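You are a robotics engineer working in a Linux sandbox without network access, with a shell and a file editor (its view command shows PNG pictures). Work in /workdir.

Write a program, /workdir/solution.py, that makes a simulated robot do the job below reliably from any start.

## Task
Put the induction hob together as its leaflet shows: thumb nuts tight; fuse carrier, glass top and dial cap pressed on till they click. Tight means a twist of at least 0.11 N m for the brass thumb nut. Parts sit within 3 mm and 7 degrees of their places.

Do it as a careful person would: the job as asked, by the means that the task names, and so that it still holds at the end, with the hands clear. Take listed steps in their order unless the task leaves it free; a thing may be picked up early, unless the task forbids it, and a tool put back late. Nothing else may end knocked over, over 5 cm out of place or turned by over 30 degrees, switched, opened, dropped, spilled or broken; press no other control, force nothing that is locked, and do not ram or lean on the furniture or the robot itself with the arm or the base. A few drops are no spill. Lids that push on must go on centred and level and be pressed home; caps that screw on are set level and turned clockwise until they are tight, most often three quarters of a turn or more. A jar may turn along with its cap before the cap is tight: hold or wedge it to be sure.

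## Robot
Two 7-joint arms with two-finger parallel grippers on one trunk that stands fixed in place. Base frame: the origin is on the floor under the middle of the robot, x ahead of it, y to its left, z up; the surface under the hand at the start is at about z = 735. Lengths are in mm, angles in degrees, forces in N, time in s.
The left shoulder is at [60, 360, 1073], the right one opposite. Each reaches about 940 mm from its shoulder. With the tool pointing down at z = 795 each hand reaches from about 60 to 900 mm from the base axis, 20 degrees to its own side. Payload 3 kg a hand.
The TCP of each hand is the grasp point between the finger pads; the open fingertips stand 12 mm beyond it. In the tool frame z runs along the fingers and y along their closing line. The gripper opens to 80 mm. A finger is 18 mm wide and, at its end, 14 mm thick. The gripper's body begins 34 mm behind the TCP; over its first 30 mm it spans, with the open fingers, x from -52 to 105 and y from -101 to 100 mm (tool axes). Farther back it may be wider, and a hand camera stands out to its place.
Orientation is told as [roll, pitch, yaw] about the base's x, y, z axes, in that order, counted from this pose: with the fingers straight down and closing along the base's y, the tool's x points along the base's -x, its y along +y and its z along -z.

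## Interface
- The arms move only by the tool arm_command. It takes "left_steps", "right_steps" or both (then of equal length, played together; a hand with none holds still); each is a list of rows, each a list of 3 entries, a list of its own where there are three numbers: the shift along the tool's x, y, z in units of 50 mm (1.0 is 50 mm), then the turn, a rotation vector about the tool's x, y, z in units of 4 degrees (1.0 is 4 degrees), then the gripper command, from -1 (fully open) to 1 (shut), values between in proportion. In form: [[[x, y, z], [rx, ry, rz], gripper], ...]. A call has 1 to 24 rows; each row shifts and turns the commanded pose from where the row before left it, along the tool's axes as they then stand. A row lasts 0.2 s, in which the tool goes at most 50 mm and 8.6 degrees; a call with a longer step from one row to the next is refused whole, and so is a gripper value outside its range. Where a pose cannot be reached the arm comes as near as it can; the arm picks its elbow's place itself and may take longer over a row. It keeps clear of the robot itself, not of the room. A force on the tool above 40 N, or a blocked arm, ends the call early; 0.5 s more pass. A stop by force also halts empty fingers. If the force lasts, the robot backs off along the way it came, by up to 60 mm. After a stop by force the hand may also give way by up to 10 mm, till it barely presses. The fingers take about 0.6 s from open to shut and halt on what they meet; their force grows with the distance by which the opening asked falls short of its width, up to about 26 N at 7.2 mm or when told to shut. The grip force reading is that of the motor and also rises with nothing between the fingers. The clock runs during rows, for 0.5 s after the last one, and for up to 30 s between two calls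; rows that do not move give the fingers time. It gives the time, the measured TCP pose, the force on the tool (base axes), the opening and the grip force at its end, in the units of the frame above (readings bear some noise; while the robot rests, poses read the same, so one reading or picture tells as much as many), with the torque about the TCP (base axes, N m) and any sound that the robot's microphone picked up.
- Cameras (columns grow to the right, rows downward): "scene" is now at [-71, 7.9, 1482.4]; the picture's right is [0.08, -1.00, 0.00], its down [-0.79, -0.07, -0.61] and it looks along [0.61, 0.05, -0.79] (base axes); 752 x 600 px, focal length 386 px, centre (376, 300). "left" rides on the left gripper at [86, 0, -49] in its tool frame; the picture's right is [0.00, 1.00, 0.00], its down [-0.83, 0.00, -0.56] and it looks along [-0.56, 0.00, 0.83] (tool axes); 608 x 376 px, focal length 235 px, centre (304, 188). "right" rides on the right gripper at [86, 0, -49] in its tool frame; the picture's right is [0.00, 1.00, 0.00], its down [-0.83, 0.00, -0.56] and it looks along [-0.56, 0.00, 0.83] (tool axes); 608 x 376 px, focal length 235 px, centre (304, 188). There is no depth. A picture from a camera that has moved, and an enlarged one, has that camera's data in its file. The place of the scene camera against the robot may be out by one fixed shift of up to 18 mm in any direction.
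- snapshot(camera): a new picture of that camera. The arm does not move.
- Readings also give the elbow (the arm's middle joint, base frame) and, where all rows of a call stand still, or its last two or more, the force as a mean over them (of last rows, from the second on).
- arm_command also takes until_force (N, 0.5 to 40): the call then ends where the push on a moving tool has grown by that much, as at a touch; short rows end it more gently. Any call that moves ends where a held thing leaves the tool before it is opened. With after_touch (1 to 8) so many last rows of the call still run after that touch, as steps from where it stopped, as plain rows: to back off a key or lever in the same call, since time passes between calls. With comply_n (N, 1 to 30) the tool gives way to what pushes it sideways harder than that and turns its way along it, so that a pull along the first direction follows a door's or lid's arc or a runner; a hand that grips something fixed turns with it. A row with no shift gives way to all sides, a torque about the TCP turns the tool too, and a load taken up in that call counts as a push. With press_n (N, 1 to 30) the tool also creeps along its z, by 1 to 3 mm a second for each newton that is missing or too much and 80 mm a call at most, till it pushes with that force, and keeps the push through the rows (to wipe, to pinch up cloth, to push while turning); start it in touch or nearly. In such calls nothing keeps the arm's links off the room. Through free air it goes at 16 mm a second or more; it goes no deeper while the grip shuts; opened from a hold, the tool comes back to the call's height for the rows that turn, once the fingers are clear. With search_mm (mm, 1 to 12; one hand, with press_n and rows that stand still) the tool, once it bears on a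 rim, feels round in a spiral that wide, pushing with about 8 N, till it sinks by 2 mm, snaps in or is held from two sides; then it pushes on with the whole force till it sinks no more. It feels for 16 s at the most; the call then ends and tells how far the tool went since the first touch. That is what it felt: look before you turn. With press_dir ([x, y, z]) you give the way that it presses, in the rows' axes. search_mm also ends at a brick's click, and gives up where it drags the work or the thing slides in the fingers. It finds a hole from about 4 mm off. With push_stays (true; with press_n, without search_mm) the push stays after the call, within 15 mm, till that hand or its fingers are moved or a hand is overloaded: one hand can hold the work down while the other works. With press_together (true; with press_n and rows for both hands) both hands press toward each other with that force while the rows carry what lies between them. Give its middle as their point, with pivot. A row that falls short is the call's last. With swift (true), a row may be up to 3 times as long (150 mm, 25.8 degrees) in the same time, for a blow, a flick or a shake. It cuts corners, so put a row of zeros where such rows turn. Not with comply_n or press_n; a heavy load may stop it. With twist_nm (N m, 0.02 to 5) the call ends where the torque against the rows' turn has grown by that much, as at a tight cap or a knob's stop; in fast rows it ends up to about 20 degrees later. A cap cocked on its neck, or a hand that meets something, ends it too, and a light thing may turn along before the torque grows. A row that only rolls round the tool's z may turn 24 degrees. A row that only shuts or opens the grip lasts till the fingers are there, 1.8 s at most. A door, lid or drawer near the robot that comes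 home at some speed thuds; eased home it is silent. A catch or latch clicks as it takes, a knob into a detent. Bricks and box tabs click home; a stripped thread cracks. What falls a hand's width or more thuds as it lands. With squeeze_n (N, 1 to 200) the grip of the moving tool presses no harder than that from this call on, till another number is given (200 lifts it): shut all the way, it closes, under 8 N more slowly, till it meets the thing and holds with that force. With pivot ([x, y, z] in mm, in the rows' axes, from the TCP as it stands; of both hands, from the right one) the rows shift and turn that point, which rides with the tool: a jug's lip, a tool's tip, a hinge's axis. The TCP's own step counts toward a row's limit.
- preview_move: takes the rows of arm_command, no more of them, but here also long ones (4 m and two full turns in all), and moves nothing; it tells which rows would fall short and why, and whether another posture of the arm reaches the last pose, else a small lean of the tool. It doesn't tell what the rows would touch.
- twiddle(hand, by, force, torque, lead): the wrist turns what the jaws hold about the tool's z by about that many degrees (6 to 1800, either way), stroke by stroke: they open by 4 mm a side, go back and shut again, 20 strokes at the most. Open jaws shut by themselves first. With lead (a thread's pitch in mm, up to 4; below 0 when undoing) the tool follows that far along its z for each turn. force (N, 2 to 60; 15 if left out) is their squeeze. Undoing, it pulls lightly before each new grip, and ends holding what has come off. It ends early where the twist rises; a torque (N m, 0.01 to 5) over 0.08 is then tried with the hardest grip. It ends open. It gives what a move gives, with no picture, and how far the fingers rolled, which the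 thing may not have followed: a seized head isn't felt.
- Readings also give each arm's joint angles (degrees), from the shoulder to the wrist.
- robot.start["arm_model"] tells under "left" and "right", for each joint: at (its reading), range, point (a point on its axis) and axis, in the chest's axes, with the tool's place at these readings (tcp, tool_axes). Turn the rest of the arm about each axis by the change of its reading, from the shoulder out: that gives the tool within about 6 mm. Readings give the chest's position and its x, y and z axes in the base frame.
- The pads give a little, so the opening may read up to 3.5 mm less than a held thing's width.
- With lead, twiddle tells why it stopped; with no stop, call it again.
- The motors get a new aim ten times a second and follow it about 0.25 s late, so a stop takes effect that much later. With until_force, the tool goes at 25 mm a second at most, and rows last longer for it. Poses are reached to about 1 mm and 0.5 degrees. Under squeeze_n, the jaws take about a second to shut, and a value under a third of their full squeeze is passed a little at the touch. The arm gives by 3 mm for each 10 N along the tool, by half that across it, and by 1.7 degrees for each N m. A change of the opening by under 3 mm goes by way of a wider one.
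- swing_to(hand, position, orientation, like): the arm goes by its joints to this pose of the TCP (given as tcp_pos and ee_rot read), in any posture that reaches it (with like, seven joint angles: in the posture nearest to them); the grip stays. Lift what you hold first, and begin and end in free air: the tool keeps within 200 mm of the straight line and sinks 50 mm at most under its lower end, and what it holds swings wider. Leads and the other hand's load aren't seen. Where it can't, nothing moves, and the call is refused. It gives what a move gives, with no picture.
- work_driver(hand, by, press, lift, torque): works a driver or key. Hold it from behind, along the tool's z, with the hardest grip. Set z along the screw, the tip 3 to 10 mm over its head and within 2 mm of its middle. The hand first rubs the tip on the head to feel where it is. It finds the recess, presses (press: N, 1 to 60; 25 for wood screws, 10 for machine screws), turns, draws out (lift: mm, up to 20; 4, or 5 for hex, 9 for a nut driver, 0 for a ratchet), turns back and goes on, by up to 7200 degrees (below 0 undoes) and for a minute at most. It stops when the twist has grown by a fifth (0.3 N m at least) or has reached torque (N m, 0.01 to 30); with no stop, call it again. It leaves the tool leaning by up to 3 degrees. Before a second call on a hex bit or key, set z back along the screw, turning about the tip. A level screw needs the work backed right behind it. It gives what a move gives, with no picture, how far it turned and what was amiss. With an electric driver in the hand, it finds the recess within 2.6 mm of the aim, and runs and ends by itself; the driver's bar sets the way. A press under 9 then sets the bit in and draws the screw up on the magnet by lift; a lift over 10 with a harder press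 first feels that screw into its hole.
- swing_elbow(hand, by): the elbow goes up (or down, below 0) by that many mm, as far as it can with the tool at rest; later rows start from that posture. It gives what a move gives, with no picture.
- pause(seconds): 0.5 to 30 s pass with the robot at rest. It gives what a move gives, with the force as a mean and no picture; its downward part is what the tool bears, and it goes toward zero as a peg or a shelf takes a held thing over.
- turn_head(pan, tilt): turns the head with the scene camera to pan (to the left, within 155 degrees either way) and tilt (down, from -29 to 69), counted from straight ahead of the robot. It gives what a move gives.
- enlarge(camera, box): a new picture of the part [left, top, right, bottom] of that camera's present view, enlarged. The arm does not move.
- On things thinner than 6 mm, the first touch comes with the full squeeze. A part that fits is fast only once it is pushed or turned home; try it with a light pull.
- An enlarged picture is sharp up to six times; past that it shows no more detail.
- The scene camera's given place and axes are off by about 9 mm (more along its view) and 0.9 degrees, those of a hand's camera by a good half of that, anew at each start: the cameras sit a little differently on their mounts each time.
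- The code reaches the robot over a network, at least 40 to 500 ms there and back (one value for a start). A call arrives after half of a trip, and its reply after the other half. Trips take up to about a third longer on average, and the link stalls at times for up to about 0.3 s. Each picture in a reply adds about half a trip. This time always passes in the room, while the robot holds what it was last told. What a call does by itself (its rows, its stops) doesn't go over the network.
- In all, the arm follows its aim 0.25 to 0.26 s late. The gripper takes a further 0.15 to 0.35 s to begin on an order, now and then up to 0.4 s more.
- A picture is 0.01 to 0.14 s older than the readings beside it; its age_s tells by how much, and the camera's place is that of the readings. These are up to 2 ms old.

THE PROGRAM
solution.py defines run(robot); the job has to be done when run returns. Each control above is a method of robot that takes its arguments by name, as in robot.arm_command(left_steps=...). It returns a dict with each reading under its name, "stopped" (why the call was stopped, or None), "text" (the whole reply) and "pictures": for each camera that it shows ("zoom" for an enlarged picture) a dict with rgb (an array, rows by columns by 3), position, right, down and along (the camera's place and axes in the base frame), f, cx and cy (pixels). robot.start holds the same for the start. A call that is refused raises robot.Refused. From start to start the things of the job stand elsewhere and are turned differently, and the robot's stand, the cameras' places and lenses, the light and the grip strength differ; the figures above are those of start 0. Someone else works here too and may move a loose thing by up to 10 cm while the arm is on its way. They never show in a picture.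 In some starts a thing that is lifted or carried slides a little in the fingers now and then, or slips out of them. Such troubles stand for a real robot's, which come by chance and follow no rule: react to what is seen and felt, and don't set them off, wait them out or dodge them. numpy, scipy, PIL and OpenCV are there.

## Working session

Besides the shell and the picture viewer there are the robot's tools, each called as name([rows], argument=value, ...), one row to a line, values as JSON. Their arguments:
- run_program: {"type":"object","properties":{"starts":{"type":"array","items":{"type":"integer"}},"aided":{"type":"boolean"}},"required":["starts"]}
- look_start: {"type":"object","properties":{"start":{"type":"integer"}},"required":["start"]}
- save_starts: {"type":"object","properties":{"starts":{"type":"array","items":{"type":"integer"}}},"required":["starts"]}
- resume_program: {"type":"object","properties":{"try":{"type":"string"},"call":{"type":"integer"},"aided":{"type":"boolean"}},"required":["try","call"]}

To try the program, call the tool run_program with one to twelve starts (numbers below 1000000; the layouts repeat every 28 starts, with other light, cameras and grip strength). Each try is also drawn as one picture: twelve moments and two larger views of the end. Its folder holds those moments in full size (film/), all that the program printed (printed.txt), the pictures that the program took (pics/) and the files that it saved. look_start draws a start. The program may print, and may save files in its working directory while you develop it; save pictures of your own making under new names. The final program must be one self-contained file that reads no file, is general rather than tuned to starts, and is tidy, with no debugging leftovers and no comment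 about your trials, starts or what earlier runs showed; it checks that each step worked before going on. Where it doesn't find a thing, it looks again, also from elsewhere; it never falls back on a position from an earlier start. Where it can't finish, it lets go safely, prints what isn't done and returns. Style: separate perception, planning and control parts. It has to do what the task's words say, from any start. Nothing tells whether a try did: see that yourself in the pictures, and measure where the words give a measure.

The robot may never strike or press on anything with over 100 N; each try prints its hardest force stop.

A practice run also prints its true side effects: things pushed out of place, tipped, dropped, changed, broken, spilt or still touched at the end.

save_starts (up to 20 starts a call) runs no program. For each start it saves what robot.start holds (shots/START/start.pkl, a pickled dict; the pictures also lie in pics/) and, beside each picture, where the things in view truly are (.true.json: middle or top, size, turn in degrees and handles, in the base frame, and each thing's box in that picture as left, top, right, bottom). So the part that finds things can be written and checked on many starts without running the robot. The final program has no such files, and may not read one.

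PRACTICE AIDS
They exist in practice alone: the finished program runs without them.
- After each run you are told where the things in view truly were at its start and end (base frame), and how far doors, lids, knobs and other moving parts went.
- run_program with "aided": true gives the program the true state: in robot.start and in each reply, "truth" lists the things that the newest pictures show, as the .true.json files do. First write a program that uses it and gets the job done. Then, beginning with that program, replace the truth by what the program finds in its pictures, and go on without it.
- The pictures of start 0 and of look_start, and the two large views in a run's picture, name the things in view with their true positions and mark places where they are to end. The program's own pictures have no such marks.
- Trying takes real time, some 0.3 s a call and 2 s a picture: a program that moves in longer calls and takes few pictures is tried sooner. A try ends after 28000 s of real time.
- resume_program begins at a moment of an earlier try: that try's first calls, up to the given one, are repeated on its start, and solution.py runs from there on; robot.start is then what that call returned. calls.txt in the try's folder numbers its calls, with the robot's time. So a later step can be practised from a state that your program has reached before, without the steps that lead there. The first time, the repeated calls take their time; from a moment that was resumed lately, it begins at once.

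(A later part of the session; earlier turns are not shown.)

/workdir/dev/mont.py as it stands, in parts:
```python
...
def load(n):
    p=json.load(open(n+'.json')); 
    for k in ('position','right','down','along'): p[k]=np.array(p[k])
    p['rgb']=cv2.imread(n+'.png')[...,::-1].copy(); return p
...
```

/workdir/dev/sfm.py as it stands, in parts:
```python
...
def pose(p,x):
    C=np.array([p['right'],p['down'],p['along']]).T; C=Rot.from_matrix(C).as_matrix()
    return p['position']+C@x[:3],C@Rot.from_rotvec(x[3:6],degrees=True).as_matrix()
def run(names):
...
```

```bash
mkdir -p /workdir/src; cd /workdir/src; cat > a_geometry.py <<'E'
"""Assembles an induction hob with a two-armed robot.

The file has five parts: geometry, the shapes of the things, perception, planning and control.
The job itself, in the leaflet's order, comes last. Lengths are in mm and angles in degrees.
"""
import itertools
from dataclasses import dataclass, field

import cv2
import numpy as np
from scipy import ndimage
from scipy.spatial.transform import Rotation

# ======================================================================================
# Geometry. A pose is a 4 x 4 matrix.
# ======================================================================================

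UP = np.array([0.0, 0.0, 1.0])
TOOL_DOWN = np.diag([-1.0, 1.0, -1.0])


def pose_of(position=(0, 0, 0), rotation=None):
    pose = np.eye(4)
    pose[:3, 3] = position
    if rotation is not None:
        pose[:3, :3] = rotation
    return pose


def turn(axis, degrees):
    """Rotation matrix about 'x', 'y' or 'z'."""
    c, s = np.cos(np.radians(degrees)), np.sin(np.radians(degrees))
    return np.array({"x": [[1, 0, 0], [0, c, -s], [0, s, c]],
                     "y": [[c, 0, s], [0, 1, 0], [-s, 0, c]],
                     "z": [[c, -s, 0], [s, c, 0], [0, 0, 1]]}[axis], float)


def flat_pose(x, y, z, yaw=0.0):
    return pose_of((x, y, z), turn("z", yaw))


def from_rotvec(radians):
    return Rotation.from_rotvec(radians).as_matrix()


def to_rotvec(rotation):
    return Rotation.from_matrix(rotation).as_rotvec()


def inverse(pose):
    return pose_of(-pose[:3, :3].T @ pose[:3, 3], pose[:3, :3].T)


def apply(pose, points):
    return np.asarray(points, float) @ pose[:3, :3].T + pose[:3, 3]


def shifted(pose, shift):
    return pose_of(pose[:3, 3] + shift, pose[:3, :3])


def raised(pose, height):
    return shifted(pose, height * UP)


def unit(vectors):
    vectors = np.asarray(vectors, float)
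    return vectors / np.maximum(np.linalg.norm(vectors, axis=-1, keepdims=True), 1e-9)


def heading(degrees):
    return np.array([np.cos(np.radians(degrees)), np.sin(np.radians(degrees)), 0.0])


def bearing(vector):
    return float(np.degrees(np.arctan2(vector[1], vector[0])))


def yaw_of(pose):
    return bearing(pose[:3, 0])


def tilt_of(pose):
    return float(np.degrees(np.arccos(np.clip(pose[2, 2], -1, 1))))


def wrap(degrees, period=360.0):
    return (degrees + period / 2) % period - period / 2


def distance(a, b):
    return float(np.linalg.norm(a[:3, 3] - b[:3, 3]))


def angle_between(a, b):
    return float(np.degrees(np.arccos(np.clip((np.trace(a[:3, :3].T @ b[:3, :3]) - 1) / 2, -1, 1))))


def blend(a, b, share):
    rotvec = to_rotvec(a[:3, :3].T @ b[:3, :3])
    return pose_of(a[:3, 3] + share * (b[:3, 3] - a[:3, 3]), a[:3, :3] @ from_rotvec(share * rotvec))


def spaced(low, high, step):
    """Evenly spread values that keep half a step from both ends."""
    count = max(1, int(round(abs(high - low) / step)))
    return low + (np.arange(count) + 0.5) / count * (high - low)

E
cat > b_shapes.py <<'E'

# ======================================================================================
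# Shapes. Each thing is a set of boxes and upright cylinders; z = 0 is its lowest point.
# ======================================================================================

@dataclass
class Solid:
    """A box or a cylinder. A flat one is a hole or a print: it has an outline but no bulk."""
    pose: np.ndarray
    half: np.ndarray
    tone: str
    round: bool = False
    bevel: float = 0.0

    @property
    def flat(self):
        return self.half[2] == 0

    def gap(self, points):
        """Distance of points from the solid, below zero inside it."""
        local = (points - self.pose[:3, 3]) @ self.pose[:3, :3]
        over = np.abs(local) - self.half
        if self.round:
            over = np.stack([np.hypot(local[..., 0], local[..., 1]) - self.half[0], over[..., 2]], -1)
        return np.linalg.norm(np.maximum(over, 0), axis=-1) + np.minimum(over.max(-1), 0)

    def hides(self, points, eye, shrink=0.15):
        """Which of the points the solid hides from the eye."""
        start = (points - self.pose[:3, 3]) @ self.pose[:3, :3]
        way = (eye - self.pose[:3, 3]) @ self.pose[:3, :3] - start
        way[np.abs(way) < 1e-9] = 1e-9
        half = np.maximum(self.half - shrink, 0.01)
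        one, other = (-half - start) / way, (half - start) / way
        enter, leave = np.minimum(one, other), np.maximum(one, other)
        if self.round:
            a = (way[:, :2] ** 2).sum(1)
            b = (way[:, :2] * start[:, :2]).sum(1)
            root = b * b - a * ((start[:, :2] ** 2).sum(1) - half[0] ** 2)
            span = np.where(root > 0, np.sqrt(np.abs(root)), -1e9)
            enter[:, :2], leave[:, :2] = ((-b - span) / a)[:, None], ((-b + span) / a)[:, None]
        return np.maximum(enter.max(1), 0) < np.minimum(leave.min(1), 1)

    def edges(self, step):
        """Points along the edges, with the normals of the two faces that meet there."""
        rows = []
        if self.round:
            for angle in spaced(0, 360, min(30, np.degrees(step / self.half[0]))):
                out = heading(angle)
                for side in (1,) if self.flat else (1, -1):
                    rows.append((out * self.half[0] + side * self.half[2] * UP, side * UP, out))
        else:
            axes = np.eye(3)
            for along, a, b in ((0, 2, 1), (1, 2, 0)) + (() if self.flat else ((2, 0, 1),)):
                for sign_a, sign_b in itertools.product((1,) if self.flat else (1, -1), (1, -1)):
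                    corner = sign_a * self.half[a] * axes[a] + sign_b * self.half[b] * axes[b]
                    rows += [(corner + t * axes[along], sign_a * axes[a], sign_b * axes[b])
                             for t in spaced(-self.half[along], self.half[along], step)]
        points, first, second = np.array(rows).transpose(1, 0, 2)
        return apply(self.pose, points), first @ self.pose[:3, :3].T, second @ self.pose[:3, :3].T

    def skin(self, step):
        """Points spread over the faces, with their normals."""
        hx, hy, hz = self.half
        rows = [((x, y, side * hz), side * UP) for side in ((1,) if self.flat else (1, -1))
                for x in spaced(-hx, hx, step) for y in spaced(-hy, hy, step)
                if not self.round or np.hypot(x, y) < hx]
        for z in () if self.flat else spaced(-hz, hz, step):
            if self.round:
                rows += [(heading(a) * hx + z * UP, heading(a))
                         for a in spaced(0, 360, min(90, np.degrees(step / hx)))]
            else:
                rows += [((s * hx, y, z), (s, 0, 0)) for s in (1, -1) for y in spaced(-hy, hy, step)]
                rows += [((x, s * hy, z), (0, s, 0)) for s in (1, -1) for x in spaced(-hx, hx, step)]
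        points, normals = np.array(rows, float).transpose(1, 0, 2)
        return apply(self.pose, points), normals @ self.pose[:3, :3].T


def box(x0, x1, y0, y1, z0, z1, tone, bevel=0.4, frame=None):
    pose = pose_of(((x0 + x1) / 2, (y0 + y1) / 2, (z0 + z1) / 2))
    half = np.abs([x1 - x0, y1 - y0, z1 - z0]) / 2
    return Solid(pose if frame is None else frame @ pose, half, tone, False, bevel)


def rod(x, y, radius, z0, z1, tone, bevel=0.0):
    return Solid(pose_of((x, y, (z0 + z1) / 2)), np.array([radius, radius, (z1 - z0) / 2]), tone, True, bevel)


def disc(x, y, radius, z, tone="hole"):
    return rod(x, y, radius, z, z, tone)


def patch(x0, x1, y0, y1, z, tone):
    return box(x0, x1, y0, y1, z, z, tone, 0.0)


class Shape:
    """The solids of a thing, with sample points on their visible edges and faces."""

    def __init__(self, solids, step):
        self.solids, self.step = solids, step
        self.bulk = [s for s in solids if not s.flat]
        parts = [self._true_edges(index, solid) for index, solid in enumerate(solids)]
        self.edge, self.first, self.second, self.bevel, self.weight, self.owner = map(np.concatenate, zip(*parts))
        parts = [self._true_skin(solid) for solid in solids]
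        self.skin, self.normal, self.tone = map(np.concatenate, zip(*parts))
        self.cloud = np.vstack([self.edge, self.skin])
        self.low, self.high = self.cloud.min(0), self.cloud.max(0)
        self.centre = (self.low + self.high) / 2
        self.radius = float(np.linalg.norm(self.cloud - self.centre, axis=1).max())

    def gap(self, points):
        return np.min([solid.gap(points) for solid in self.bulk], axis=0)

    def hides(self, points, eye):
        return np.any([solid.hides(points, eye) for solid in self.bulk], axis=0)

    def _true_edges(self, index, solid):
        """Drops the edges that lie inside the thing or between faces that look alike."""
        points, first, second = solid.edges(self.step)
        if solid.flat:
            keep = self.gap(points + 0.3 * first) > 0
            weight = np.full(len(points), 0.6 if solid.tone == "hole" else 1.0)
            bevel = np.full(len(points), -1.0)
        else:
            a, b, both = (self.gap(points + 0.1 * way) < 0
                          for way in (first - second, second - first, first + second))
            convex, hollow = ~(a | b | both), both & (a ^ b)
            keep, weight = convex | hollow, np.where(convex, 1.0, 0.6)
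            bevel = np.where(convex, solid.bevel, -1.0)
        return tuple(v[keep] for v in (points, first, second, bevel, weight, np.full(len(points), index)))

    def _true_skin(self, solid):
        points, normals = solid.skin(2.2 * self.step)
        keep = self.gap(points + 0.2 * normals) > 0
        for other in self.solids:
            if other.flat and other is not solid:
                keep &= other.gap(points) > 0.3
        return points[keep], normals[keep], np.full(keep.sum(), solid.tone, dtype="U8")

    def outline(self, eye):
        """The edges as seen from the eye: points, tangents, weights and the solid of each."""
        sight = unit(eye - self.edge)
        facing_a, facing_b = (sight * self.first).sum(1), (sight * self.second).sum(1)
        tangent = np.cross(self.first, self.second)
        rim = (facing_a > 0) != (facing_b > 0)
        middle = self.first + self.second
        across = unit(np.cross(tangent, sight))
        across *= np.sign((across * middle).sum(1, keepdims=True))
        inset = np.where(rim[:, None], across, unit(middle)) - middle
        points = self.edge + np.maximum(self.bevel, 0)[:, None] * inset
        weight = self.weight * np.where(rim | (self.bevel < 0), 1.0, 0.4)
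        seen = (facing_a > 0.05) | ((facing_b > 0.05) & (self.bevel >= 0)) | (self.bevel < 0)
        rows = [(self.edge[seen], points[seen], tangent[seen], weight[seen], self.owner[seen])]
        for index, solid in enumerate(self.solids):
            away = (eye - solid.pose[:3, 3])[:2]
            if solid.round and not solid.flat and np.linalg.norm(away) > 1.5 * solid.half[0]:
                spread = np.degrees(np.arccos(solid.half[0] / np.linalg.norm(away)))
                flank = np.array([solid.pose[:3, 3] + heading(bearing(away) + side * spread) * solid.half[0] + z * UP
                                  for side in (1, -1) for z in spaced(-solid.half[2], solid.half[2], self.step)])
                share = min(1.0, 2 * np.linalg.norm(away) / np.linalg.norm(eye - solid.pose[:3, 3]))
                rows.append((flank, flank, np.tile(UP, (len(flank), 1)), np.full(len(flank), share),
                             np.full(len(flank), index)))
        corner, *rest = map(np.concatenate, zip(*rows))
        seen = ~self.hides(corner, eye)
        return tuple(v[seen] for v in rest)

E
cat > c_models.py <<'E'

STUDS = ((3.0, -86.0), (-121.0, 1.0), (55.0, 39.5))
COIL_AT = (-29.0, 1.0)


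def base_solids():
    wall = dict(tone="dark", bevel=0.8)
    solids = [box(-146, 146, -108, 108, 3, 6, **wall),
              box(-146, 146, -108, -105, 6, 44, **wall), box(143, 146, -105, 105, 6, 44, **wall),
              box(-146, 56.5, 105, 108, 6, 44, **wall), box(82.5, 146, 105, 108, 6, 44, **wall),
              box(56.5, 82.5, 105, 108, 6, 17, **wall),
              box(-146, -143, -105, -89.5, 6, 44, **wall), box(-146, -143, -19, 105, 6, 44, **wall),
              box(-146, -143, -89.5, -19, 6, 11, **wall),
              rod(44.5, -34.5, 1.5, 10, 23, "metal"), rod(44.5, -34.5, 6, 6, 10, "dark")]
    for x, y in STUDS:
        solids += [rod(x, y, 6, 6, 38, "dark"), rod(x, y, 2, 38, 52, "white", 1.0)]
    for y in (-71.5, 60):
        solids += [box(108, 133, y - 5, y + 5, 6, 42, "dark"), rod(121, y, 2.2, 42, 51, "white", 1.5)]
    for x in (-11.5, 100.5):
        solids += [box(x - 5, x + 5, -43.5, -25.5, 6, 26, "dark"), rod(x, -34.5, 2.2, 26, 33.5, "white", 1.5)]
    for x in (-44.5, -92.5):
        solids.append(rod(x, 6.5, 2.2, 6, 16, "white", 1.5))
    for x, y, pin in ((-119.5, 36, True), (18.5, 92, True), (18.5, 36, False), (-119.5, 92, False)):
        solids += [rod(x, y, 4.5, 6, 12, "dark")] + [rod(x, y, 2.2, 12, 19, "white", 1.5)] * pin
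    return solids + [disc(44.5, -34.5, 48.5, 19.5, "dark"), disc(44.5, -34.5, 46, 19.5, "dark")]


def rotor_solids():
    return [rod(0, 0, 15, 0, 16, "grey"), disc(0, 0, 2.2, 16)] + [
        box(15, 42, -7.5, 7.5, -0.5, 0.5, "grey", 0, pose_of((0, 0, 5), turn("z", k * 360 / 7) @ turn("x", 25)))
        for k in range(7)]


def bracket_solids():
    return [box(-63, 63, -11, 11, 0, 3, "dark"), rod(0, 0, 17, 3, 12, "dark", 0.8), disc(0, 0, 13.5, 12, "white"),
            disc(-56, 0, 2.6, 3), disc(56, 0, 2.6, 3)]


def guide_solids():
    return [box(-36, 36, -9, 9, 0, 3, "white"), box(-36, 36, 5, 9, 3, 27, "white"),
            disc(-24, -2, 2.6, 3), disc(24, -2, 2.6, 3)]


def main_board_solids():
    return [box(-75, 75, -35, 35, 0, 2, "yellow", 0), box(-32, 0, -22, -4, 2, 23, "dark", 1.2),
            box(17, 51, 15, 27, 2, 17, "dark", 1.2), box(-62, -42, -20, -4, 2, 15, "wood", 1.0),
            rod(-37, -27, 4, 2, 14, "dark"), rod(-3.5, 19.5, 11, 2, 10, "copper", 4),
            box(-58, -21, 12, 15, 2, 11, "white"), box(-58, -21, 28, 31, 2, 11, "white"),
            box(-58, -55, 15, 28, 2, 11, "white"), box(-24, -21, 15, 28, 2, 11, "white"),
            disc(69, 28, 3, 2), disc(-69, -28, 3, 2), disc(16, -12.5, 2.2, 2), disc(56, -12.5, 2.2, 2)]


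def fuse_solids():
    return [box(-15, 15, -6, 6, 0, 19, "red", 0.8), patch(-10, 10, -2, 2, 19, "white")]


def sink_solids():
    return [box(-28, 28, -17, 17, 6, 9, "metal"), rod(-20, 0, 1.5, 0, 6, "metal"), rod(20, 0, 1.5, 0, 6, "metal")] + [
        box(x - 1, x + 1, -17, 17, 9, 27, "metal") for x in np.linspace(-27, 27, 8)]


def grille_solids():
    return [box(-1.5, 1.5, -35, 35, 0, 24, "grey")] + [
        box(2 * sx, 6 * sx, 30 * sy, 40 * sy, 0, 24, "grey", 0.8) for sx in (1, -1) for sy in (1, -1)]


def inlet_solids():
    return [box(-16.5, 16.5, -11.5, 4, 0, 17, "grey", 0.8), box(-12.5, 12.5, 4, 8.5, 0, 17, "grey"),
            box(-16.5, 16.5, 8.5, 11.5, 0, 17, "grey", 0.8),
            box(-7.5, -6.5, -8, -3, 17, 20, "yellow"), box(6.5, 7.5, -8, -3, 17, 20, "yellow")]


def coil_solids():
    solids = [rod(0, 0, 75, 0, 8, "dark"), disc(0, 0, 72, 8, "copper"), rod(0, 0, 16, 8, 17, "dark"), disc(0, 0, 6.5, 17)]
    for x, y in STUDS:
        ear = np.subtract((x, y), COIL_AT)
        solids += [box(74, 100, -8, 8, 0, 3, "dark", frame=flat_pose(0, 0, 0, bearing(ear))), disc(*ear, 2.5, 3)]
    return solids + [box(16, 72, -6, 6, 8, 10, "dark", frame=flat_pose(0, 0, 0, 60 * k)) for k in range(6)]


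def sensor_solids():
    return [rod(0, 0, 11, 9, 17, "white", 0.6), rod(0, 0, 6, 0, 9, "white"), disc(0, 0, 7, 17, "metal")]


def nut_solids():
    return [rod(0, 0, 9, 0, 12, "brass"), disc(0, 0, 2.1, 12)]


def key_board_solids():
    return [box(-17, 17, -85, 85, 0, 2, "green", 0), box(-8, 8, -18, 2, 2, 14, "white", 0.8),
            box(-8, 8, -51, -35, 2, 10, "metal"), rod(0, -43, 3, 10, 35, "metal", 1.5),
            disc(0, 60, 3, 2), disc(0, -71.5, 3, 2), disc(0, 44, 1.7, 2), disc(0, 16, 1.7, 2)]


def display_solids():
    return [box(-10, 10, -19, 19, 6, 18, "white", 0.6), patch(-9.4, 9.4, -18.4, 18.4, 18, "red"),
            rod(0, -14, 1.2, 0, 6, "metal"), rod(0, 14, 1.2, 0, 6, "metal")]


def glass_solids():
    return [box(-156, 156, -118, 118, 0, 31, "grey", 1.0), patch(-142, 142, -104, 104, 31, "glass"),
            disc(121, -43, 5, 31), patch(110, 132, 11, 49, 31, "glass")]


def cap_solids():
    return [rod(0, 0, 16, 0, 16, "metal", 1.5), disc(0, 0, 14.3, 16, "metal")]


def rack_solids():
    return [box(-85, 85, -23, 23, 0, 10, "wood", 0.6)]


SHAPES = {name: Shape(build(), step) for name, build, step in (
    ("base", base_solids, 3.0), ("rotor", rotor_solids, 2.0), ("bracket", bracket_solids, 2.0),
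    ("guide", guide_solids, 1.6), ("main board", main_board_solids, 2.0), ("fuse", fuse_solids, 1.0),
    ("sink", sink_solids, 2.0), ("grille", grille_solids, 1.5), ("inlet", inlet_solids, 1.0),
    ("coil", coil_solids, 3.0), ("sensor", sensor_solids, 1.0), ("nut", nut_solids, 0.8),
    ("key board", key_board_solids, 2.0), ("display", display_solids, 1.2), ("glass", glass_solids, 4.0),
    ("cap", cap_solids, 1.2), ("rack", rack_solids, 3.0))}

E
cat > d_vision.py <<'E'

# ======================================================================================
# Perception: pictures, and the fitting of shapes to their edges
# ======================================================================================

@dataclass(eq=False)
class Body:
    """A thing at a pose."""
    kind: str
    pose: np.ndarray
    shape: Shape = None

    def __post_init__(self):
        self.shape = self.shape or SHAPES[self.kind]

    @property
    def centre(self):
        return apply(self.pose, self.shape.centre)

    @property
    def cloud(self):
        return apply(self.pose, self.shape.cloud)

    def hides(self, points, eye):
        back = inverse(self.pose)
        way, start = eye - points, self.centre - points
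        share = np.clip((start * way).sum(1) / (way * way).sum(1), 0, 1)
        near = np.linalg.norm(start - share[:, None] * way, axis=1) < self.shape.radius
        hidden = np.zeros(len(points), bool)
        if near.any():
            hidden[near] = self.shape.hides(apply(back, points[near]), apply(back, eye))
        return hidden


@dataclass(eq=False)
class Mount:
    """How a camera really sits, against the place that its pictures state."""
    offset: np.ndarray = field(default_factory=lambda: np.eye(4))


class Picture:
    def __init__(self, data, mount, screens=()):
        """Screens are bodies that move with the camera and hide things from it: the fingers."""
        self.rgb = np.ascontiguousarray(data["rgb"])
        axes = Rotation.from_matrix(np.array([data["right"], data["down"], data["along"]]).T).as_matrix()
        self.stated = pose_of(data["position"], axes)
        self.focal, self.middle = data["f"], np.array([data["cx"], data["cy"]]) - 0.5
        self.mount, self.screens = mount, list(screens)
        self._slopes = None

    @property
    def pose(self):
        return self.stated @ self.mount.offset

    @property
    def eye(self):
        return self.pose[:3, 3]

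    def project(self, points):
        local = apply(inverse(self.pose), points)
        return self.middle + self.focal * local[..., :2] / np.maximum(local[..., 2:], 1.0)

    def on_plane(self, pixels, z):
        flat = (np.asarray(pixels, float) - self.middle) / self.focal
        rays = np.concatenate([flat, np.ones_like(flat[..., :1])], -1) @ self.pose[:3, :3].T
        return self.eye + rays * ((z - self.eye[2]) / np.minimum(rays[..., 2:], -1e-3))

    def holds(self, pixels, margin=2):
        size = np.array(self.rgb.shape[1::-1])
        return np.all((pixels > margin) & (pixels < size - 1 - margin), axis=-1)

    def shows(self, points, others=()):
        seen = self.holds(self.project(points))
        for body in itertools.chain(self.screens, others):
            seen[seen] = ~body.hides(points[seen], self.eye)
        return seen

    @property
    def slopes(self):
        """Colour gradients along columns and rows, with the shadows lifted."""
        if self._slopes is None:
            smooth = cv2.GaussianBlur(np.sqrt(self.rgb.astype(np.float32) + 12) * 16, (0, 0), 0.8)
            self._slopes = [cv2.Scharr(smooth, cv2.CV_32F, dx, 1 - dx, scale=1 / 32) for dx in (1, 0)]
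        return self._slopes


def sample(image, pixels, fill=0):
    pixels = pixels.astype(np.float32)
    return cv2.remap(image, pixels[..., 0], pixels[..., 1], cv2.INTER_LINEAR, borderValue=fill)


class EdgeMatch:
    """The visible edge points of a body in one picture, each with the picture's edges across it."""

    def __init__(self, body, picture, others, reach):
        self.body, self.picture = body, picture
        local, tangent, weight, owner = body.shape.outline(apply(inverse(body.pose), picture.eye))
        points = apply(body.pose, local)
        pixels = picture.project(points)
        along = picture.project(apply(body.pose, local + 0.1 * tangent)) - pixels
        self.whole = weight.sum()
        depth = apply(inverse(picture.pose), points)[:, 2]
        scale = np.maximum(depth, 1.0) / picture.focal
        slant = np.linalg.norm(along, axis=1) * scale / 0.1
        seen = picture.shows(points, [b for b in others if b is not body]) & (slant > 0.25)
        self.local, self.pixels, self.scale, self.owner = local[seen], pixels[seen], scale[seen], owner[seen]
        self.weight = weight[seen] * np.minimum(slant[seen], 1.0)
        self.tangent = unit(along[seen])
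        self.normal = self.tangent[:, ::-1] * (1, -1)
        self.offsets, self.strength = self._find(reach) if seen.any() else (np.zeros((0, 1)), np.zeros((0, 1)))

    def _find(self, reach):
        span = int(np.ceil(reach / np.median(self.scale))) + 3
        steps = np.arange(-span, span + 1.0)
        grid = self.pixels[:, None] + steps[:, None] * self.normal[:, None]
        gx, gy = (sum(sample(image, grid + t * self.tangent[:, None]) for t in (-1.5, 0, 1.5)) / 3
                  for image in self.picture.slopes)
        across, along = (np.sqrt(((gx * way[:, :1, None] + gy * way[:, 1:, None]) ** 2).mean(2))
                         for way in (self.normal, self.tangent))
        before, here, after = across[:, :-2], across[:, 1:-1], across[:, 2:]
        peak = (here >= before) & (here > after) & (here > 0.9) & (along[:, 1:-1] < 0.55 * here)
        fine = 0.5 * (before - after) / np.minimum(before - 2 * here + after, -1e-6)
        return steps[1:-1] + np.where(peak, fine, 0), np.where(peak, here / (here + 4.0), 0)

    def misses(self, reach):
        """For each point: how far the likeliest edge is off (mm), and how much that counts."""
        moved = ((self.picture.project(apply(self.body.pose, self.local)) - self.pixels) * self.normal).sum(1)
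        miss = (self.offsets - moved[:, None]) * self.scale[:, None]
        width = np.maximum(0.6 * reach, 0.9 * self.scale)[:, None]
        liking = self.strength * np.exp(-0.5 * (miss / width) ** 2)
        rows, best = np.arange(len(miss)), liking.argmax(1)
        return miss[rows, best], liking[rows, best]

    def jacobians(self):
        """Change of the misses with a small shift and turn of the body, and of the camera."""
        camera = self.picture.pose
        world = apply(self.body.pose, self.local)
        seen = apply(inverse(camera), world)
        by_seen = np.c_[self.normal, -(self.normal * seen[:, :2]).sum(1) / seen[:, 2]]
        by_world = by_seen @ camera[:3, :3].T
        return (np.c_[by_world, np.cross(world - self.body.pose[:3, 3], by_world)],
                -np.c_[by_seen, np.cross(seen, by_seen)])


@dataclass
class Belief:
    """What is known of a pose before the fit: its spread (mm, degrees) along and about given axes."""
    spread: tuple
    axes: np.ndarray = field(default_factory=lambda: np.eye(3))

    @property
    def root(self):
        spread = np.array(self.spread, float) * np.repeat([1, np.pi / 180], 3)
        return np.kron(np.eye(2), self.axes.T) / spread[:, None]


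LYING = Belief((20, 20, 0.05, 0.03, 0.03, 20))
LOOSE = Belief((20, 20, 3, 3, 3, 20))
MOUNTED = Belief((5, 5, 5, 0.6, 0.6, 0.6))


@dataclass
class Support:
    """How much of a body's outline is in view, and the share of that which the pictures bear out."""
    seen: float
    borne: float


def fit(beliefs, pictures, others=(), reaches=(2.0, 1.0, 0.5, 0.35), mounts=()):
    """Moves the bodies (and the given camera mounts) till their edges lie on those of the pictures."""
    bodies = list(beliefs)
    slot = {item: slice(6 * k, 6 * k + 6) for k, item in enumerate([*bodies, *mounts])}
    first = {body: body.pose for body in bodies}
    others = [*bodies, *(b for b in others if b not in beliefs)]
    for reach in reaches:
        matches = [EdgeMatch(b, p, others, 1.5 * reach) for b in bodies for p in pictures]
        for _ in range(4):
            normal, pull = np.zeros((6 * len(slot),) * 2), np.zeros(6 * len(slot))
            for match in matches:
                miss, liking = match.misses(reach)
                rows = np.zeros((len(miss), len(pull)))
                rows[:, slot[match.body]], by_camera = match.jacobians()
                if match.picture.mount in slot:
                    rows[:, slot[match.picture.mount]] = by_camera
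                weight = liking * match.weight / (0.3 ** 2 + match.scale ** 2)
                normal += rows.T @ (rows * weight[:, None])
                pull += rows.T @ (weight * miss)
            for item, at in slot.items():
                now, then, root = ((item.pose, first[item], beliefs[item].root) if item in beliefs
                                   else (item.offset, np.eye(4), MOUNTED.root))
                strayed = np.r_[now[:3, 3] - then[:3, 3], to_rotvec(now[:3, :3] @ then[:3, :3].T)]
                normal[at, at] += root.T @ root
                pull[at] -= root.T @ root @ strayed
            step = np.linalg.solve(normal, pull)
            for item, at in slot.items():
                shift, rotation = step[at][:3], from_rotvec(step[at][3:])
                if item in beliefs:
                    item.pose = pose_of(item.pose[:3, 3] + shift, rotation @ item.pose[:3, :3])
                else:
                    item.offset = item.offset @ pose_of(shift, rotation)
    return {body: support([m for m in matches if m.body is body]) for body in bodies}


def support(matches):
    borne = sum((m.weight * (m.misses(0.7)[1] > 0.14)).sum() for m in matches)
    seen = sum(m.weight.sum() for m in matches)
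    return Support(seen / max(sum(m.whole for m in matches), 1e-6), borne / max(seen, 1e-6))

E
cd ../dev; cat > core.py <<'E'
import glob,json,os,sys,time,pickle
for _f in sorted(glob.glob('/workdir/src/*.py')): exec(compile(open(_f).read(),_f,'exec'))
np.set_printoptions(suppress=True,linewidth=170,precision=2)
NAMES={'hob base':'base','hob fan rotor':'rotor','hob fan bracket':'bracket','air guide':'guide','hob main board':'main board','hob heat sink':'sink','mains inlet':'inlet','vent grille':'grille','hob coil':'coil','green key board':'key board','display module':'display','red fuse carrier':'fuse','brass thumb nut':'nut','hob glass top':'glass','hob dial cap':'cap','heat sensor':'sensor','hob parts rack':'rack','glass rest':'rest'}
def loadpic(n,mounts,cam=None):
    p=json.load(open(n+'.json')); p['rgb']=cv2.imread(n+'.png')[...,::-1].copy()
    q=Picture(p,mounts[cam or p['cam']]); q.meta=p; q.name=n; return q
def gam(im,g=0.65): return ((im/255.)**g*255).astype('uint8')
def grid(ims,n):
    ims=list(ims)
    while len(ims)%n: ims.append(ims[0]*0)
    return np.vstack([np.hstack(ims[i:i+n]) for i in range(0,len(ims),n)])
def overlay(pic,bodies,size=480,rad=None,others=(),centre=None):
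    b=bodies[0]; c=b.centre if centre is None else np.array(centre); rad=rad or b.shape.radius*1.08
    u=pic.project(c); r=rad*pic.focal/apply(inverse(pic.pose),c)[2]; s=size/2/r
    M=np.array([[s,0,size/2-s*u[0]],[0,s,size/2-s*u[1]]])
    im=gam(cv2.warpAffine(pic.rgb[...,::-1],M,(size,size),flags=cv2.INTER_CUBIC))
    for b in bodies:
        m=EdgeMatch(b,pic,list(others)+list(bodies),1.0); ok=m.misses(.7)[1]>.14
        for q,o in zip(m.pixels@M[:,:2].T+M[:,2],ok): cv2.circle(im,(int(q[0]*16),int(q[1]*16)),12,(255,255,0) if o else (255,0,255),-1,cv2.LINE_AA,4)
    return im
def show(pose): return np.r_[pose[:3,3],Rotation.from_matrix(pose[:3,:3]).as_euler('xyz',degrees=True)].round(2)
E
cat > dims.py <<'E'
from core import *
def dimfit(body,pics,others=(),reaches=(2,1.2,.7,.4,.35),prior=2.0,verbose=True,pose=True,skip=()):
    """free all solids' dims"""
    S=body.shape.solids; step=body.shape.step
    tot=np.zeros((len(S),7))
    for reach in reaches:
        if pose: fit({body:LYING},pics,others,reaches=(reach,))
        ms=[EdgeMatch(body,p,others,1.5*reach) for p in pics]; info=np.zeros((len(S),7))
        for i,s in enumerate(S):
            if i in skip: continue
            J=[];R=[];W=[]
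            for m in ms:
                k=m.owner==i
                if not k.any(): continue
                miss,lik=m.misses(reach); g=(m.jacobians()[0][:,:3]@body.pose[:3,:3]@s.pose[:3,:3])[k]
                l=(m.local[k]-s.pose[:3,3])@s.pose[:3,:3]; t=np.clip(l/np.maximum(s.half,1e-6),-1,1)
                j=np.zeros((k.sum(),7))
                for a in range(3): j[:,2*a]=g[:,a]*(1-t[:,a])/2; j[:,2*a+1]=g[:,a]*(1+t[:,a])/2
                if s.round: j[:,0]=g[:,0]; j[:,1]=g[:,1]; j[:,2]=(g[:,:2]*unit(l[:,:2])).sum(1); j[:,3]=0
                if s.flat: j[:,4]=g[:,2]; j[:,5]=0
                J.append(j);R.append(miss[k]);W.append((lik*m.weight)[k]/.3**2)
            if not J: continue
            J=np.vstack(J);R=np.concatenate(R);W=np.concatenate(W); H=J.T@(J*W[:,None])+np.eye(7)/prior**2*4
            d=np.linalg.solve(H,J.T@(W*R)-tot[i]/prior**2*4); tot[i]+=d; info[i]=np.sqrt(np.diag(np.linalg.inv(H)))
            if s.flat: d[5]=d[4]
            c=np.array([d[0]+d[1],d[2]+d[3],d[4]+d[5]])/2; h=np.array([d[1]-d[0],d[3]-d[2],d[5]-d[4]])/2
            if s.round: c[:2]=d[:2]; h[:2]=d[2]
            s.pose=s.pose@pose_of(c); s.half=np.maximum(s.half+h,0 if s.flat else .2)
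            if s.flat: s.half[2]=0
        if reach!=reaches[-1]:
            sh=body.shape; keep=sh.gap
        body.shape=Reshape(body.shape,S)
    if verbose:
        for i,s in enumerate(S):
            c=s.pose[:3,:3].T@s.pose[:3,3]; h=s.half
            v=[c[0],c[1],h[0],None,c[2]-h[2],c[2]+h[2]] if s.round else [c[0]-h[0],c[0]+h[0],c[1]-h[1],c[1]+h[1],c[2]-h[2],c[2]+h[2]]
            if s.flat: v[5]=None
            print(f"{i}{'o' if s.round else 'b'}",' '.join(('%.1f'%a if info[i,j]<.3 and info[i,j]>0 else '?') for j,a in enumerate(v) if a is not None),end=' | ')
        print()
import copy
def Reshape(old,S):
    """move samples with their solids, keep topology"""
    new=copy.copy(old)
    if not hasattr(old,'bary'): raise SystemExit('prep first')
    e=old.edge.copy()
    for i,s in enumerate(S):
        k=old.owner==i; e[k]=apply(s.pose,old.bary[k]*s.half)
    new.edge=e
    new.bulk=[Solid(s.pose,np.maximum(s.half-.45,.05),s.tone,s.round) for s in S if not s.flat]
    return new
def prep(body):
    sh=copy.deepcopy(body.shape); sh.bary=np.zeros_like(sh.edge)
    for i,s in enumerate(sh.solids):
        k=sh.owner==i; sh.bary[k]=apply(inverse(s.pose),sh.edge[k])/np.maximum(s.half,1e-9)*(s.half>0)
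    body.shape=sh
E
cat > cal0.py <<'E'
from dims import *
M={'left':Mount(pose_of((-.75,-1.7,5.9),from_rotvec(np.radians([.08,-.14,.34])))),'right':Mount(pose_of((2.4,-.5,0),from_rotvec(np.radians([-.6,.48,-.32]))))}
P=[loadpic(f'../runs/005_start0/base{i}',M) for i in range(8)]
b=Body('base',flat_pose(689,343,735,-135)); prep(b)
t=time.time()
for it in range(3):
    print(fit({b:LYING},P,mounts=[M['left']],reaches=(2,1,.5) if it==0 else (.6,.35))[b],show(b.pose),show(M['left'].offset),round(time.time()-t,1))
    dimfit(b,P,verbose=it==2,reaches=(2,1.2,.7,.4) if it==0 else (.7,.4))
for p in P:
    c=Body('base',b.pose,b.shape); fit({c:Belief((5,5,5,1,1,1))},[p],reaches=(.7,.35)); print(show(inverse(b.pose)@c.pose),(p.meta['tcp']-apply(p.stated,np.array([0,43.6,88.8]))).round(2))
cv2.imwrite('../tmp/a.png',grid([overlay(P[i],[b],900,190) for i in (3,7)],2))
E
python3 cal0.py
```

```text
Support(seen=np.float64(0.839893132413022), borne=np.float64(0.7178610874613112)) [ 689.92  343.01  735.19    0.07    0.   -135.37] [-0.19 -2.35  6.82  0.09 -0.24  0.55] 24.1
Support(seen=np.float64(0.840356218436348), borne=np.float64(0.8751838055713231)) [ 689.78  343.01  735.52    0.05    0.03 -135.11] [-1.09 -1.88  6.54  0.15 -0.07  0.35] 29.3
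Support(seen=np.float64(0.840205489856141), borne=np.float64(0.8788347109636157)) [ 689.8   343.    735.7     0.03    0.02 -135.06] [-1.23 -1.71  6.38  0.17 -0.05  0.31] 31.8
0b -146.2 145.8 -107.3 107.6 ? ? | 1b -146.1 145.8 -107.9 -104.7 7.5 43.9 | 2b 142.8 145.9 -104.2 105.0 ? 44.0 | 3b -146.1 56.6 105.0 108.1 7.7 44.2 | 4b 83.1 145.8 105.1 108.1 7.6 44.1 | 5b 57.2 ? 104.9 108.0 7.8 16.2 | 6b -145.9 -143.3 -104.5 -90.0 7.1 44.0 | 7b -146.2 -143.3 -19.7 105.1 7.0 43.7 | 8b -146.4 -143.3 ? ? 7.0 11.5 | 9o 44.8 -34.8 0.9 ? 21.9 | 10o 44.8 -34.8 6.0 6.9 8.5 | 11o 3.3 -86.3 6.2 5.2 37.8 | 12o 3.3 -86.3 2.0 38.4 51.9 | 13o -120.3 0.2 6.1 5.3 37.8 | 14o -120.2 0.2 2.0 38.4 51.9 | 15o 55.2 39.3 6.4 5.4 38.2 | 16o 55.2 39.1 2.0 38.3 51.9 | 17b 108.0 133.7 -76.8 -66.8 7.5 44.2 | 18o 120.6 -71.9 2.1 ? 52.0 | 19b 108.1 133.9 55.2 65.2 7.4 44.0 | 20o 120.9 60.2 2.1 ? 51.9 | 21b -16.2 -6.1 -43.7 -25.8 7.5 25.5 | 22o -11.2 -34.8 2.2 25.6 33.1 | 23b 95.9 105.8 -43.7 -26.0 7.8 25.4 | 24o 100.9 -34.8 2.1 25.6 33.6 | 25o -44.1 6.1 2.1 7.1 16.3 | 26o -92.1 6.1 2.1 6.9 16.5 | 27o -119.2 35.3 4.5 6.2 11.9 | 28o -119.0 35.1 2.0 11.9 19.3 | 29o 18.8 91.3 4.5 6.4 11.7 | 30o 18.9 91.2 2.2 12.0 19.1 | 31o 18.9 35.2 4.6 6.6 11.8 | 32o -119.2 91.2 4.5 6.4 11.9 | 33o 44.8 -34.8 48.0 18.9 | 34o 44.8 -34.8 45.4 18.9 | 
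[-0.02  0.03  0.14 -0.03  0.02 -0.02] [-0.43  0.17 -0.39]
[-0.04 -0.04 -0.08 -0.02  0.01  0.04] [-0.76  0.03 -0.42]
[ 0.14 -0.06 -0.19 -0.03  0.03  0.05] [-0.64 -0.09 -0.71]
[ 0.04  0.01  0.17 -0.05 -0.02 -0.04] [-0.7   0.09 -0.67]
[-0.05 -0.2  -0.3  -0.11 -0.1   0.04] [-0.34 -0.9   0.03]
[-0.02  0.02 -0.02 -0.01 -0.04 -0.01] [-0.77 -0.12 -0.63]
[-0.03 -0.01  0.07 -0.04 -0.01 -0.04] [-0.97 -0.18 -0.59]
[-0.3   0.17  0.13 -0.09  0.04 -0.09] [-0.73 -0.15 -0.46]
```

View /workdir/tmp/a.png

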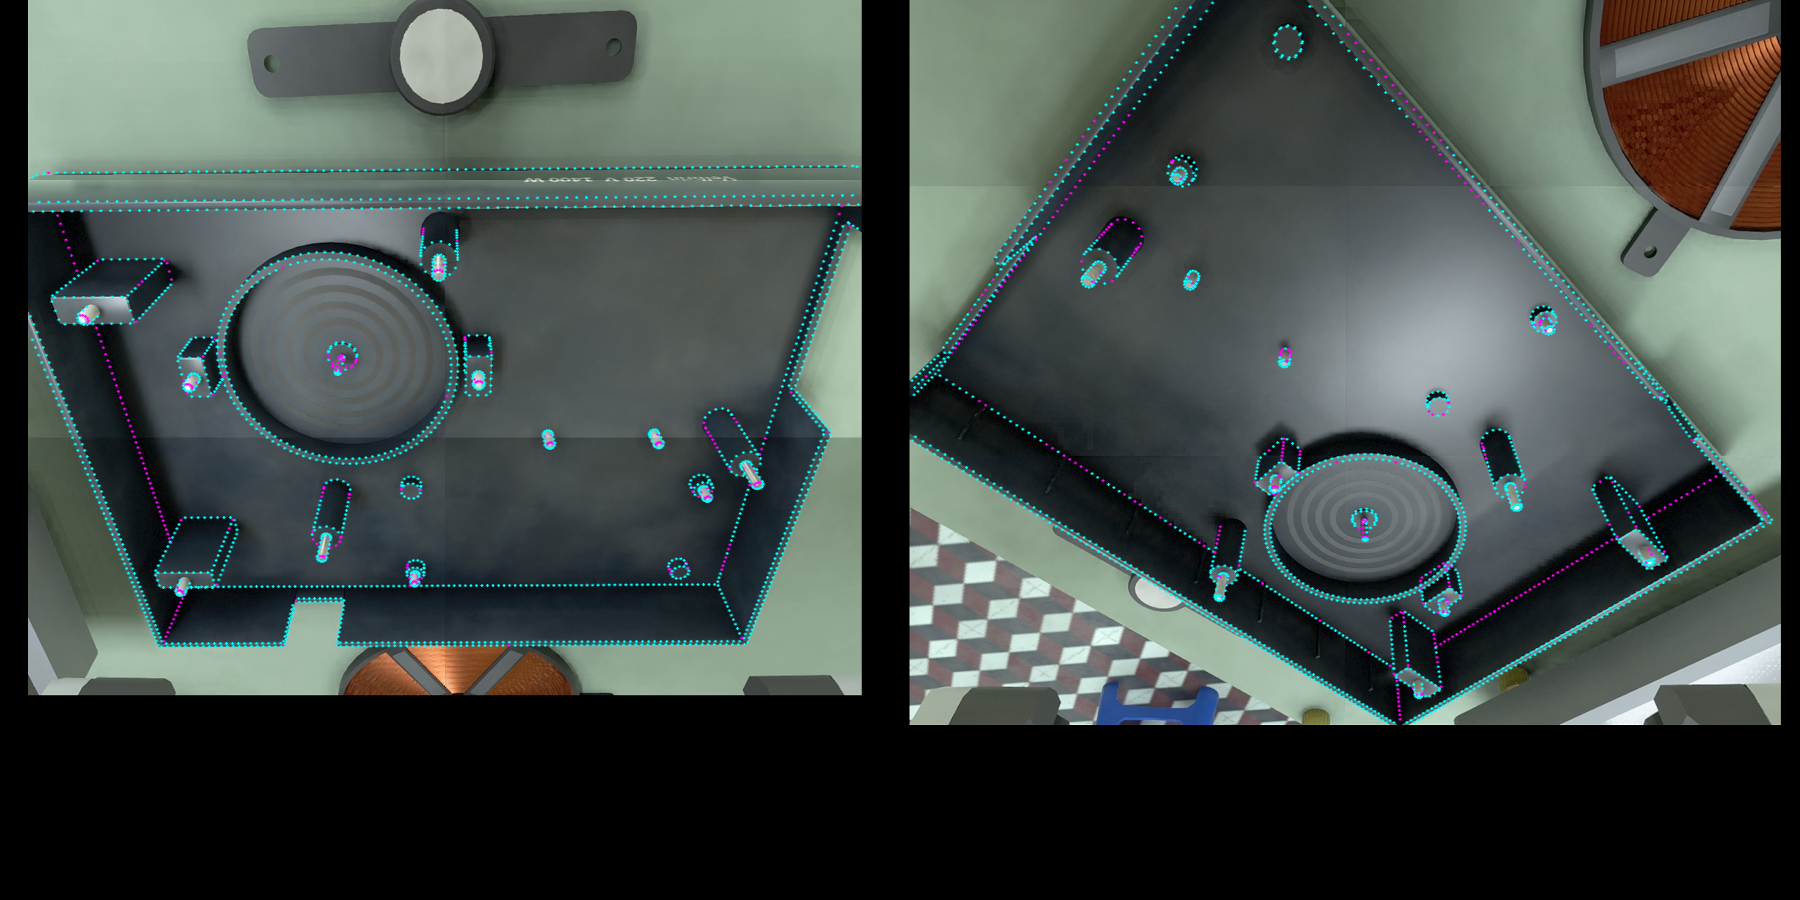

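```bash
cd /workdir; python3 - <<'E'
import re
s=open('src/c_models.py').read()
a=s.index('STUDS ='); b=s.index('def rotor_solids')
s=s[:a]+'''COIL_AT = np.array([-28.0, 0.0])
EARS = (25.0, 180.0, -70.0)
STUDS = [COIL_AT + 92 * heading(angle)[:2] for angle in EARS]


def base_solids():
    wall = dict(tone="dark", bevel=0.8)
    solids = [box(-146, 146, -108, 108, 4, 7, **wall),
              box(-146, 146, -108, -105, 7, 44, **wall), box(143, 146, -105, 105, 7, 44, **wall),
              box(-146, 56.8, 105, 108, 7, 44, **wall), box(83.2, 146, 105, 108, 7, 44, **wall),
              box(56.8, 83.2, 105, 108, 7, 16, **wall),
              box(-146, -143, -105, -90.2, 7, 44, **wall), box(-146, -143, -19.8, 105, 7, 44, **wall),
              box(-146, -143, -90.2, -19.8, 7, 11.5, **wall),
              rod(45, -35, 1.2, 8.5, 22, "metal"), rod(45, -35, 6, 7, 8.5, "dark"),
              disc(45, -35, 48, 19, "dark"), disc(45, -35, 45.4, 19, "dark")]
    for x, y in STUDS:
        solids += [rod(x, y, 6.2, 7, 38, "dark"), rod(x, y, 2, 38, 52, "white", 1.0)]
    for y in (-72, 60):
        solids += [box(108, 134, y - 5, y + 5, 7, 44, "dark"), rod(121, y, 2.1, 44, 52, "white", 1.5)]
    for x in (-11, 101):
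        solids += [box(x - 5, x + 5, -44, -26, 7, 25.5, "dark"), rod(x, -35, 2.1, 25.5, 33.5, "white", 1.5)]
    for x in (-44, -92):
        solids.append(rod(x, 6, 2.1, 7, 16.5, "white", 1.5))
    for x, y, pin in ((-119, 35, True), (19, 91, True), (19, 35, False), (-119, 91, False)):
        solids += [rod(x, y, 4.5, 7, 12, "dark")] + [rod(x, y, 2.1, 12, 19.3, "white", 1.5)] * pin
    return solids


'''+s[b:]
s=s.replace('''    for x, y in STUDS:
        ear = np.subtract((x, y), COIL_AT)
        solids += [box(74, 100, -8, 8, 0, 3, "dark", frame=flat_pose(0, 0, 0, bearing(ear))), disc(*ear, 2.5, 3)]
''','''    for angle in EARS:
        solids += [box(74, 100, -8, 8, 0, 3, "dark", frame=flat_pose(0, 0, 0, angle)),
                   disc(*92 * heading(angle)[:2], 2.5, 3)]
''')
open('src/c_models.py','w').write(s)
E
cd dev; cat > cal1.py <<'E'
from dims import *
M={'left':Mount(pose_of((-1.23,-1.71,6.38),from_rotvec(np.radians([.17,-.05,.31])))),'right':Mount(pose_of((2.4,-.5,0),from_rotvec(np.radians([-.6,.48,-.32]))))}
d='../runs/006_start0/'
def pics(n): return [loadpic(f[:-5],M) for f in sorted(glob.glob(d+n+'[0-9].json'))]
if __name__=='__main__':
    mb=Body('main board',flat_pose(635,-121,735,-132)); kb=Body('key board',flat_pose(670,-190,735,-45)); prep(mb); prep(kb)
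    P=pics('main')+pics('key')
    for it in range(3):
        r=fit({mb:LYING,kb:LYING},P,mounts=[M['right']],reaches=(2,1,.5) if it==0 else (.6,.35)); print([round(v.borne,2) for v in r.values()],show(mb.pose),show(kb.pose),show(M['right'].offset))
        for b in (mb,kb): dimfit(b,P,verbose=it==2,reaches=(2,1.2,.7,.4) if it==0 else (.7,.4))
    cv2.imwrite('../tmp/a.png',grid([overlay(P[1],[mb],640),overlay(P[2],[mb],640),overlay(P[5],[kb],640)],3))
E
python3 cal1.py
```

```text
[np.float64(0.79), np.float64(0.9)] [ 634.8  -120.73  735.19    0.01    0.03 -132.39] [ 670.57 -189.41  735.09    0.03   -0.01  -44.98] [ 2.65 -1.44  0.88 -0.71  0.45 -0.3 ]
[np.float64(0.88), np.float64(0.96)] [ 634.9  -120.76  735.33   -0.12   -0.09 -132.38] [ 670.65 -189.29  735.27    0.04   -0.08  -45.  ] [ 2.8  -1.35  0.76 -0.71  0.42 -0.29]
[np.float64(0.88), np.float64(0.96)] [ 634.92 -120.73  735.4    -0.08   -0.03 -132.42] [ 670.63 -189.31  735.36    0.06   -0.12  -45.01] [ 2.88 -1.29  0.61 -0.71  0.4  -0.28]
0b -75.1 75.2 -35.2 34.9 0.1 1.9 | 1b -32.4 1.0 -22.5 -4.9 1.8 23.2 | 2b 17.3 50.9 15.6 28.1 3.0 19.5 | 3b -61.7 -43.5 -20.1 -4.2 2.6 15.9 | 4o -37.9 -28.2 3.9 2.6 12.2 | 5o -3.6 19.5 11.5 2.7 9.2 | 6b -58.5 -21.7 12.3 15.5 1.9 9.1 | 7b -58.6 -21.5 28.4 31.6 2.2 8.8 | 8b -58.4 -55.4 ? 28.4 2.0 9.5 | 9b -24.3 -21.3 ? 28.4 2.3 9.0 | 10o 69.2 27.8 3.1 1.9 | 11o -69.0 -28.1 3.1 2.0 | 12o 16.1 -12.1 2.4 2.0 | 13o 56.1 -12.1 2.4 1.9 | 
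0b -17.0 17.0 -85.2 84.8 0.0 2.0 | 1b -8.0 8.1 -18.2 1.8 2.4 13.1 | 2b -7.9 8.0 -50.1 -34.3 2.4 13.0 | 3o 0.1 -42.2 2.9 ? 33.8 | 4o -0.1 59.6 2.9 2.1 | 5o -0.0 -72.3 3.1 2.0 | 6o -0.0 43.9 1.7 2.1 | 7o 0.0 15.9 1.7 2.0 | 
```

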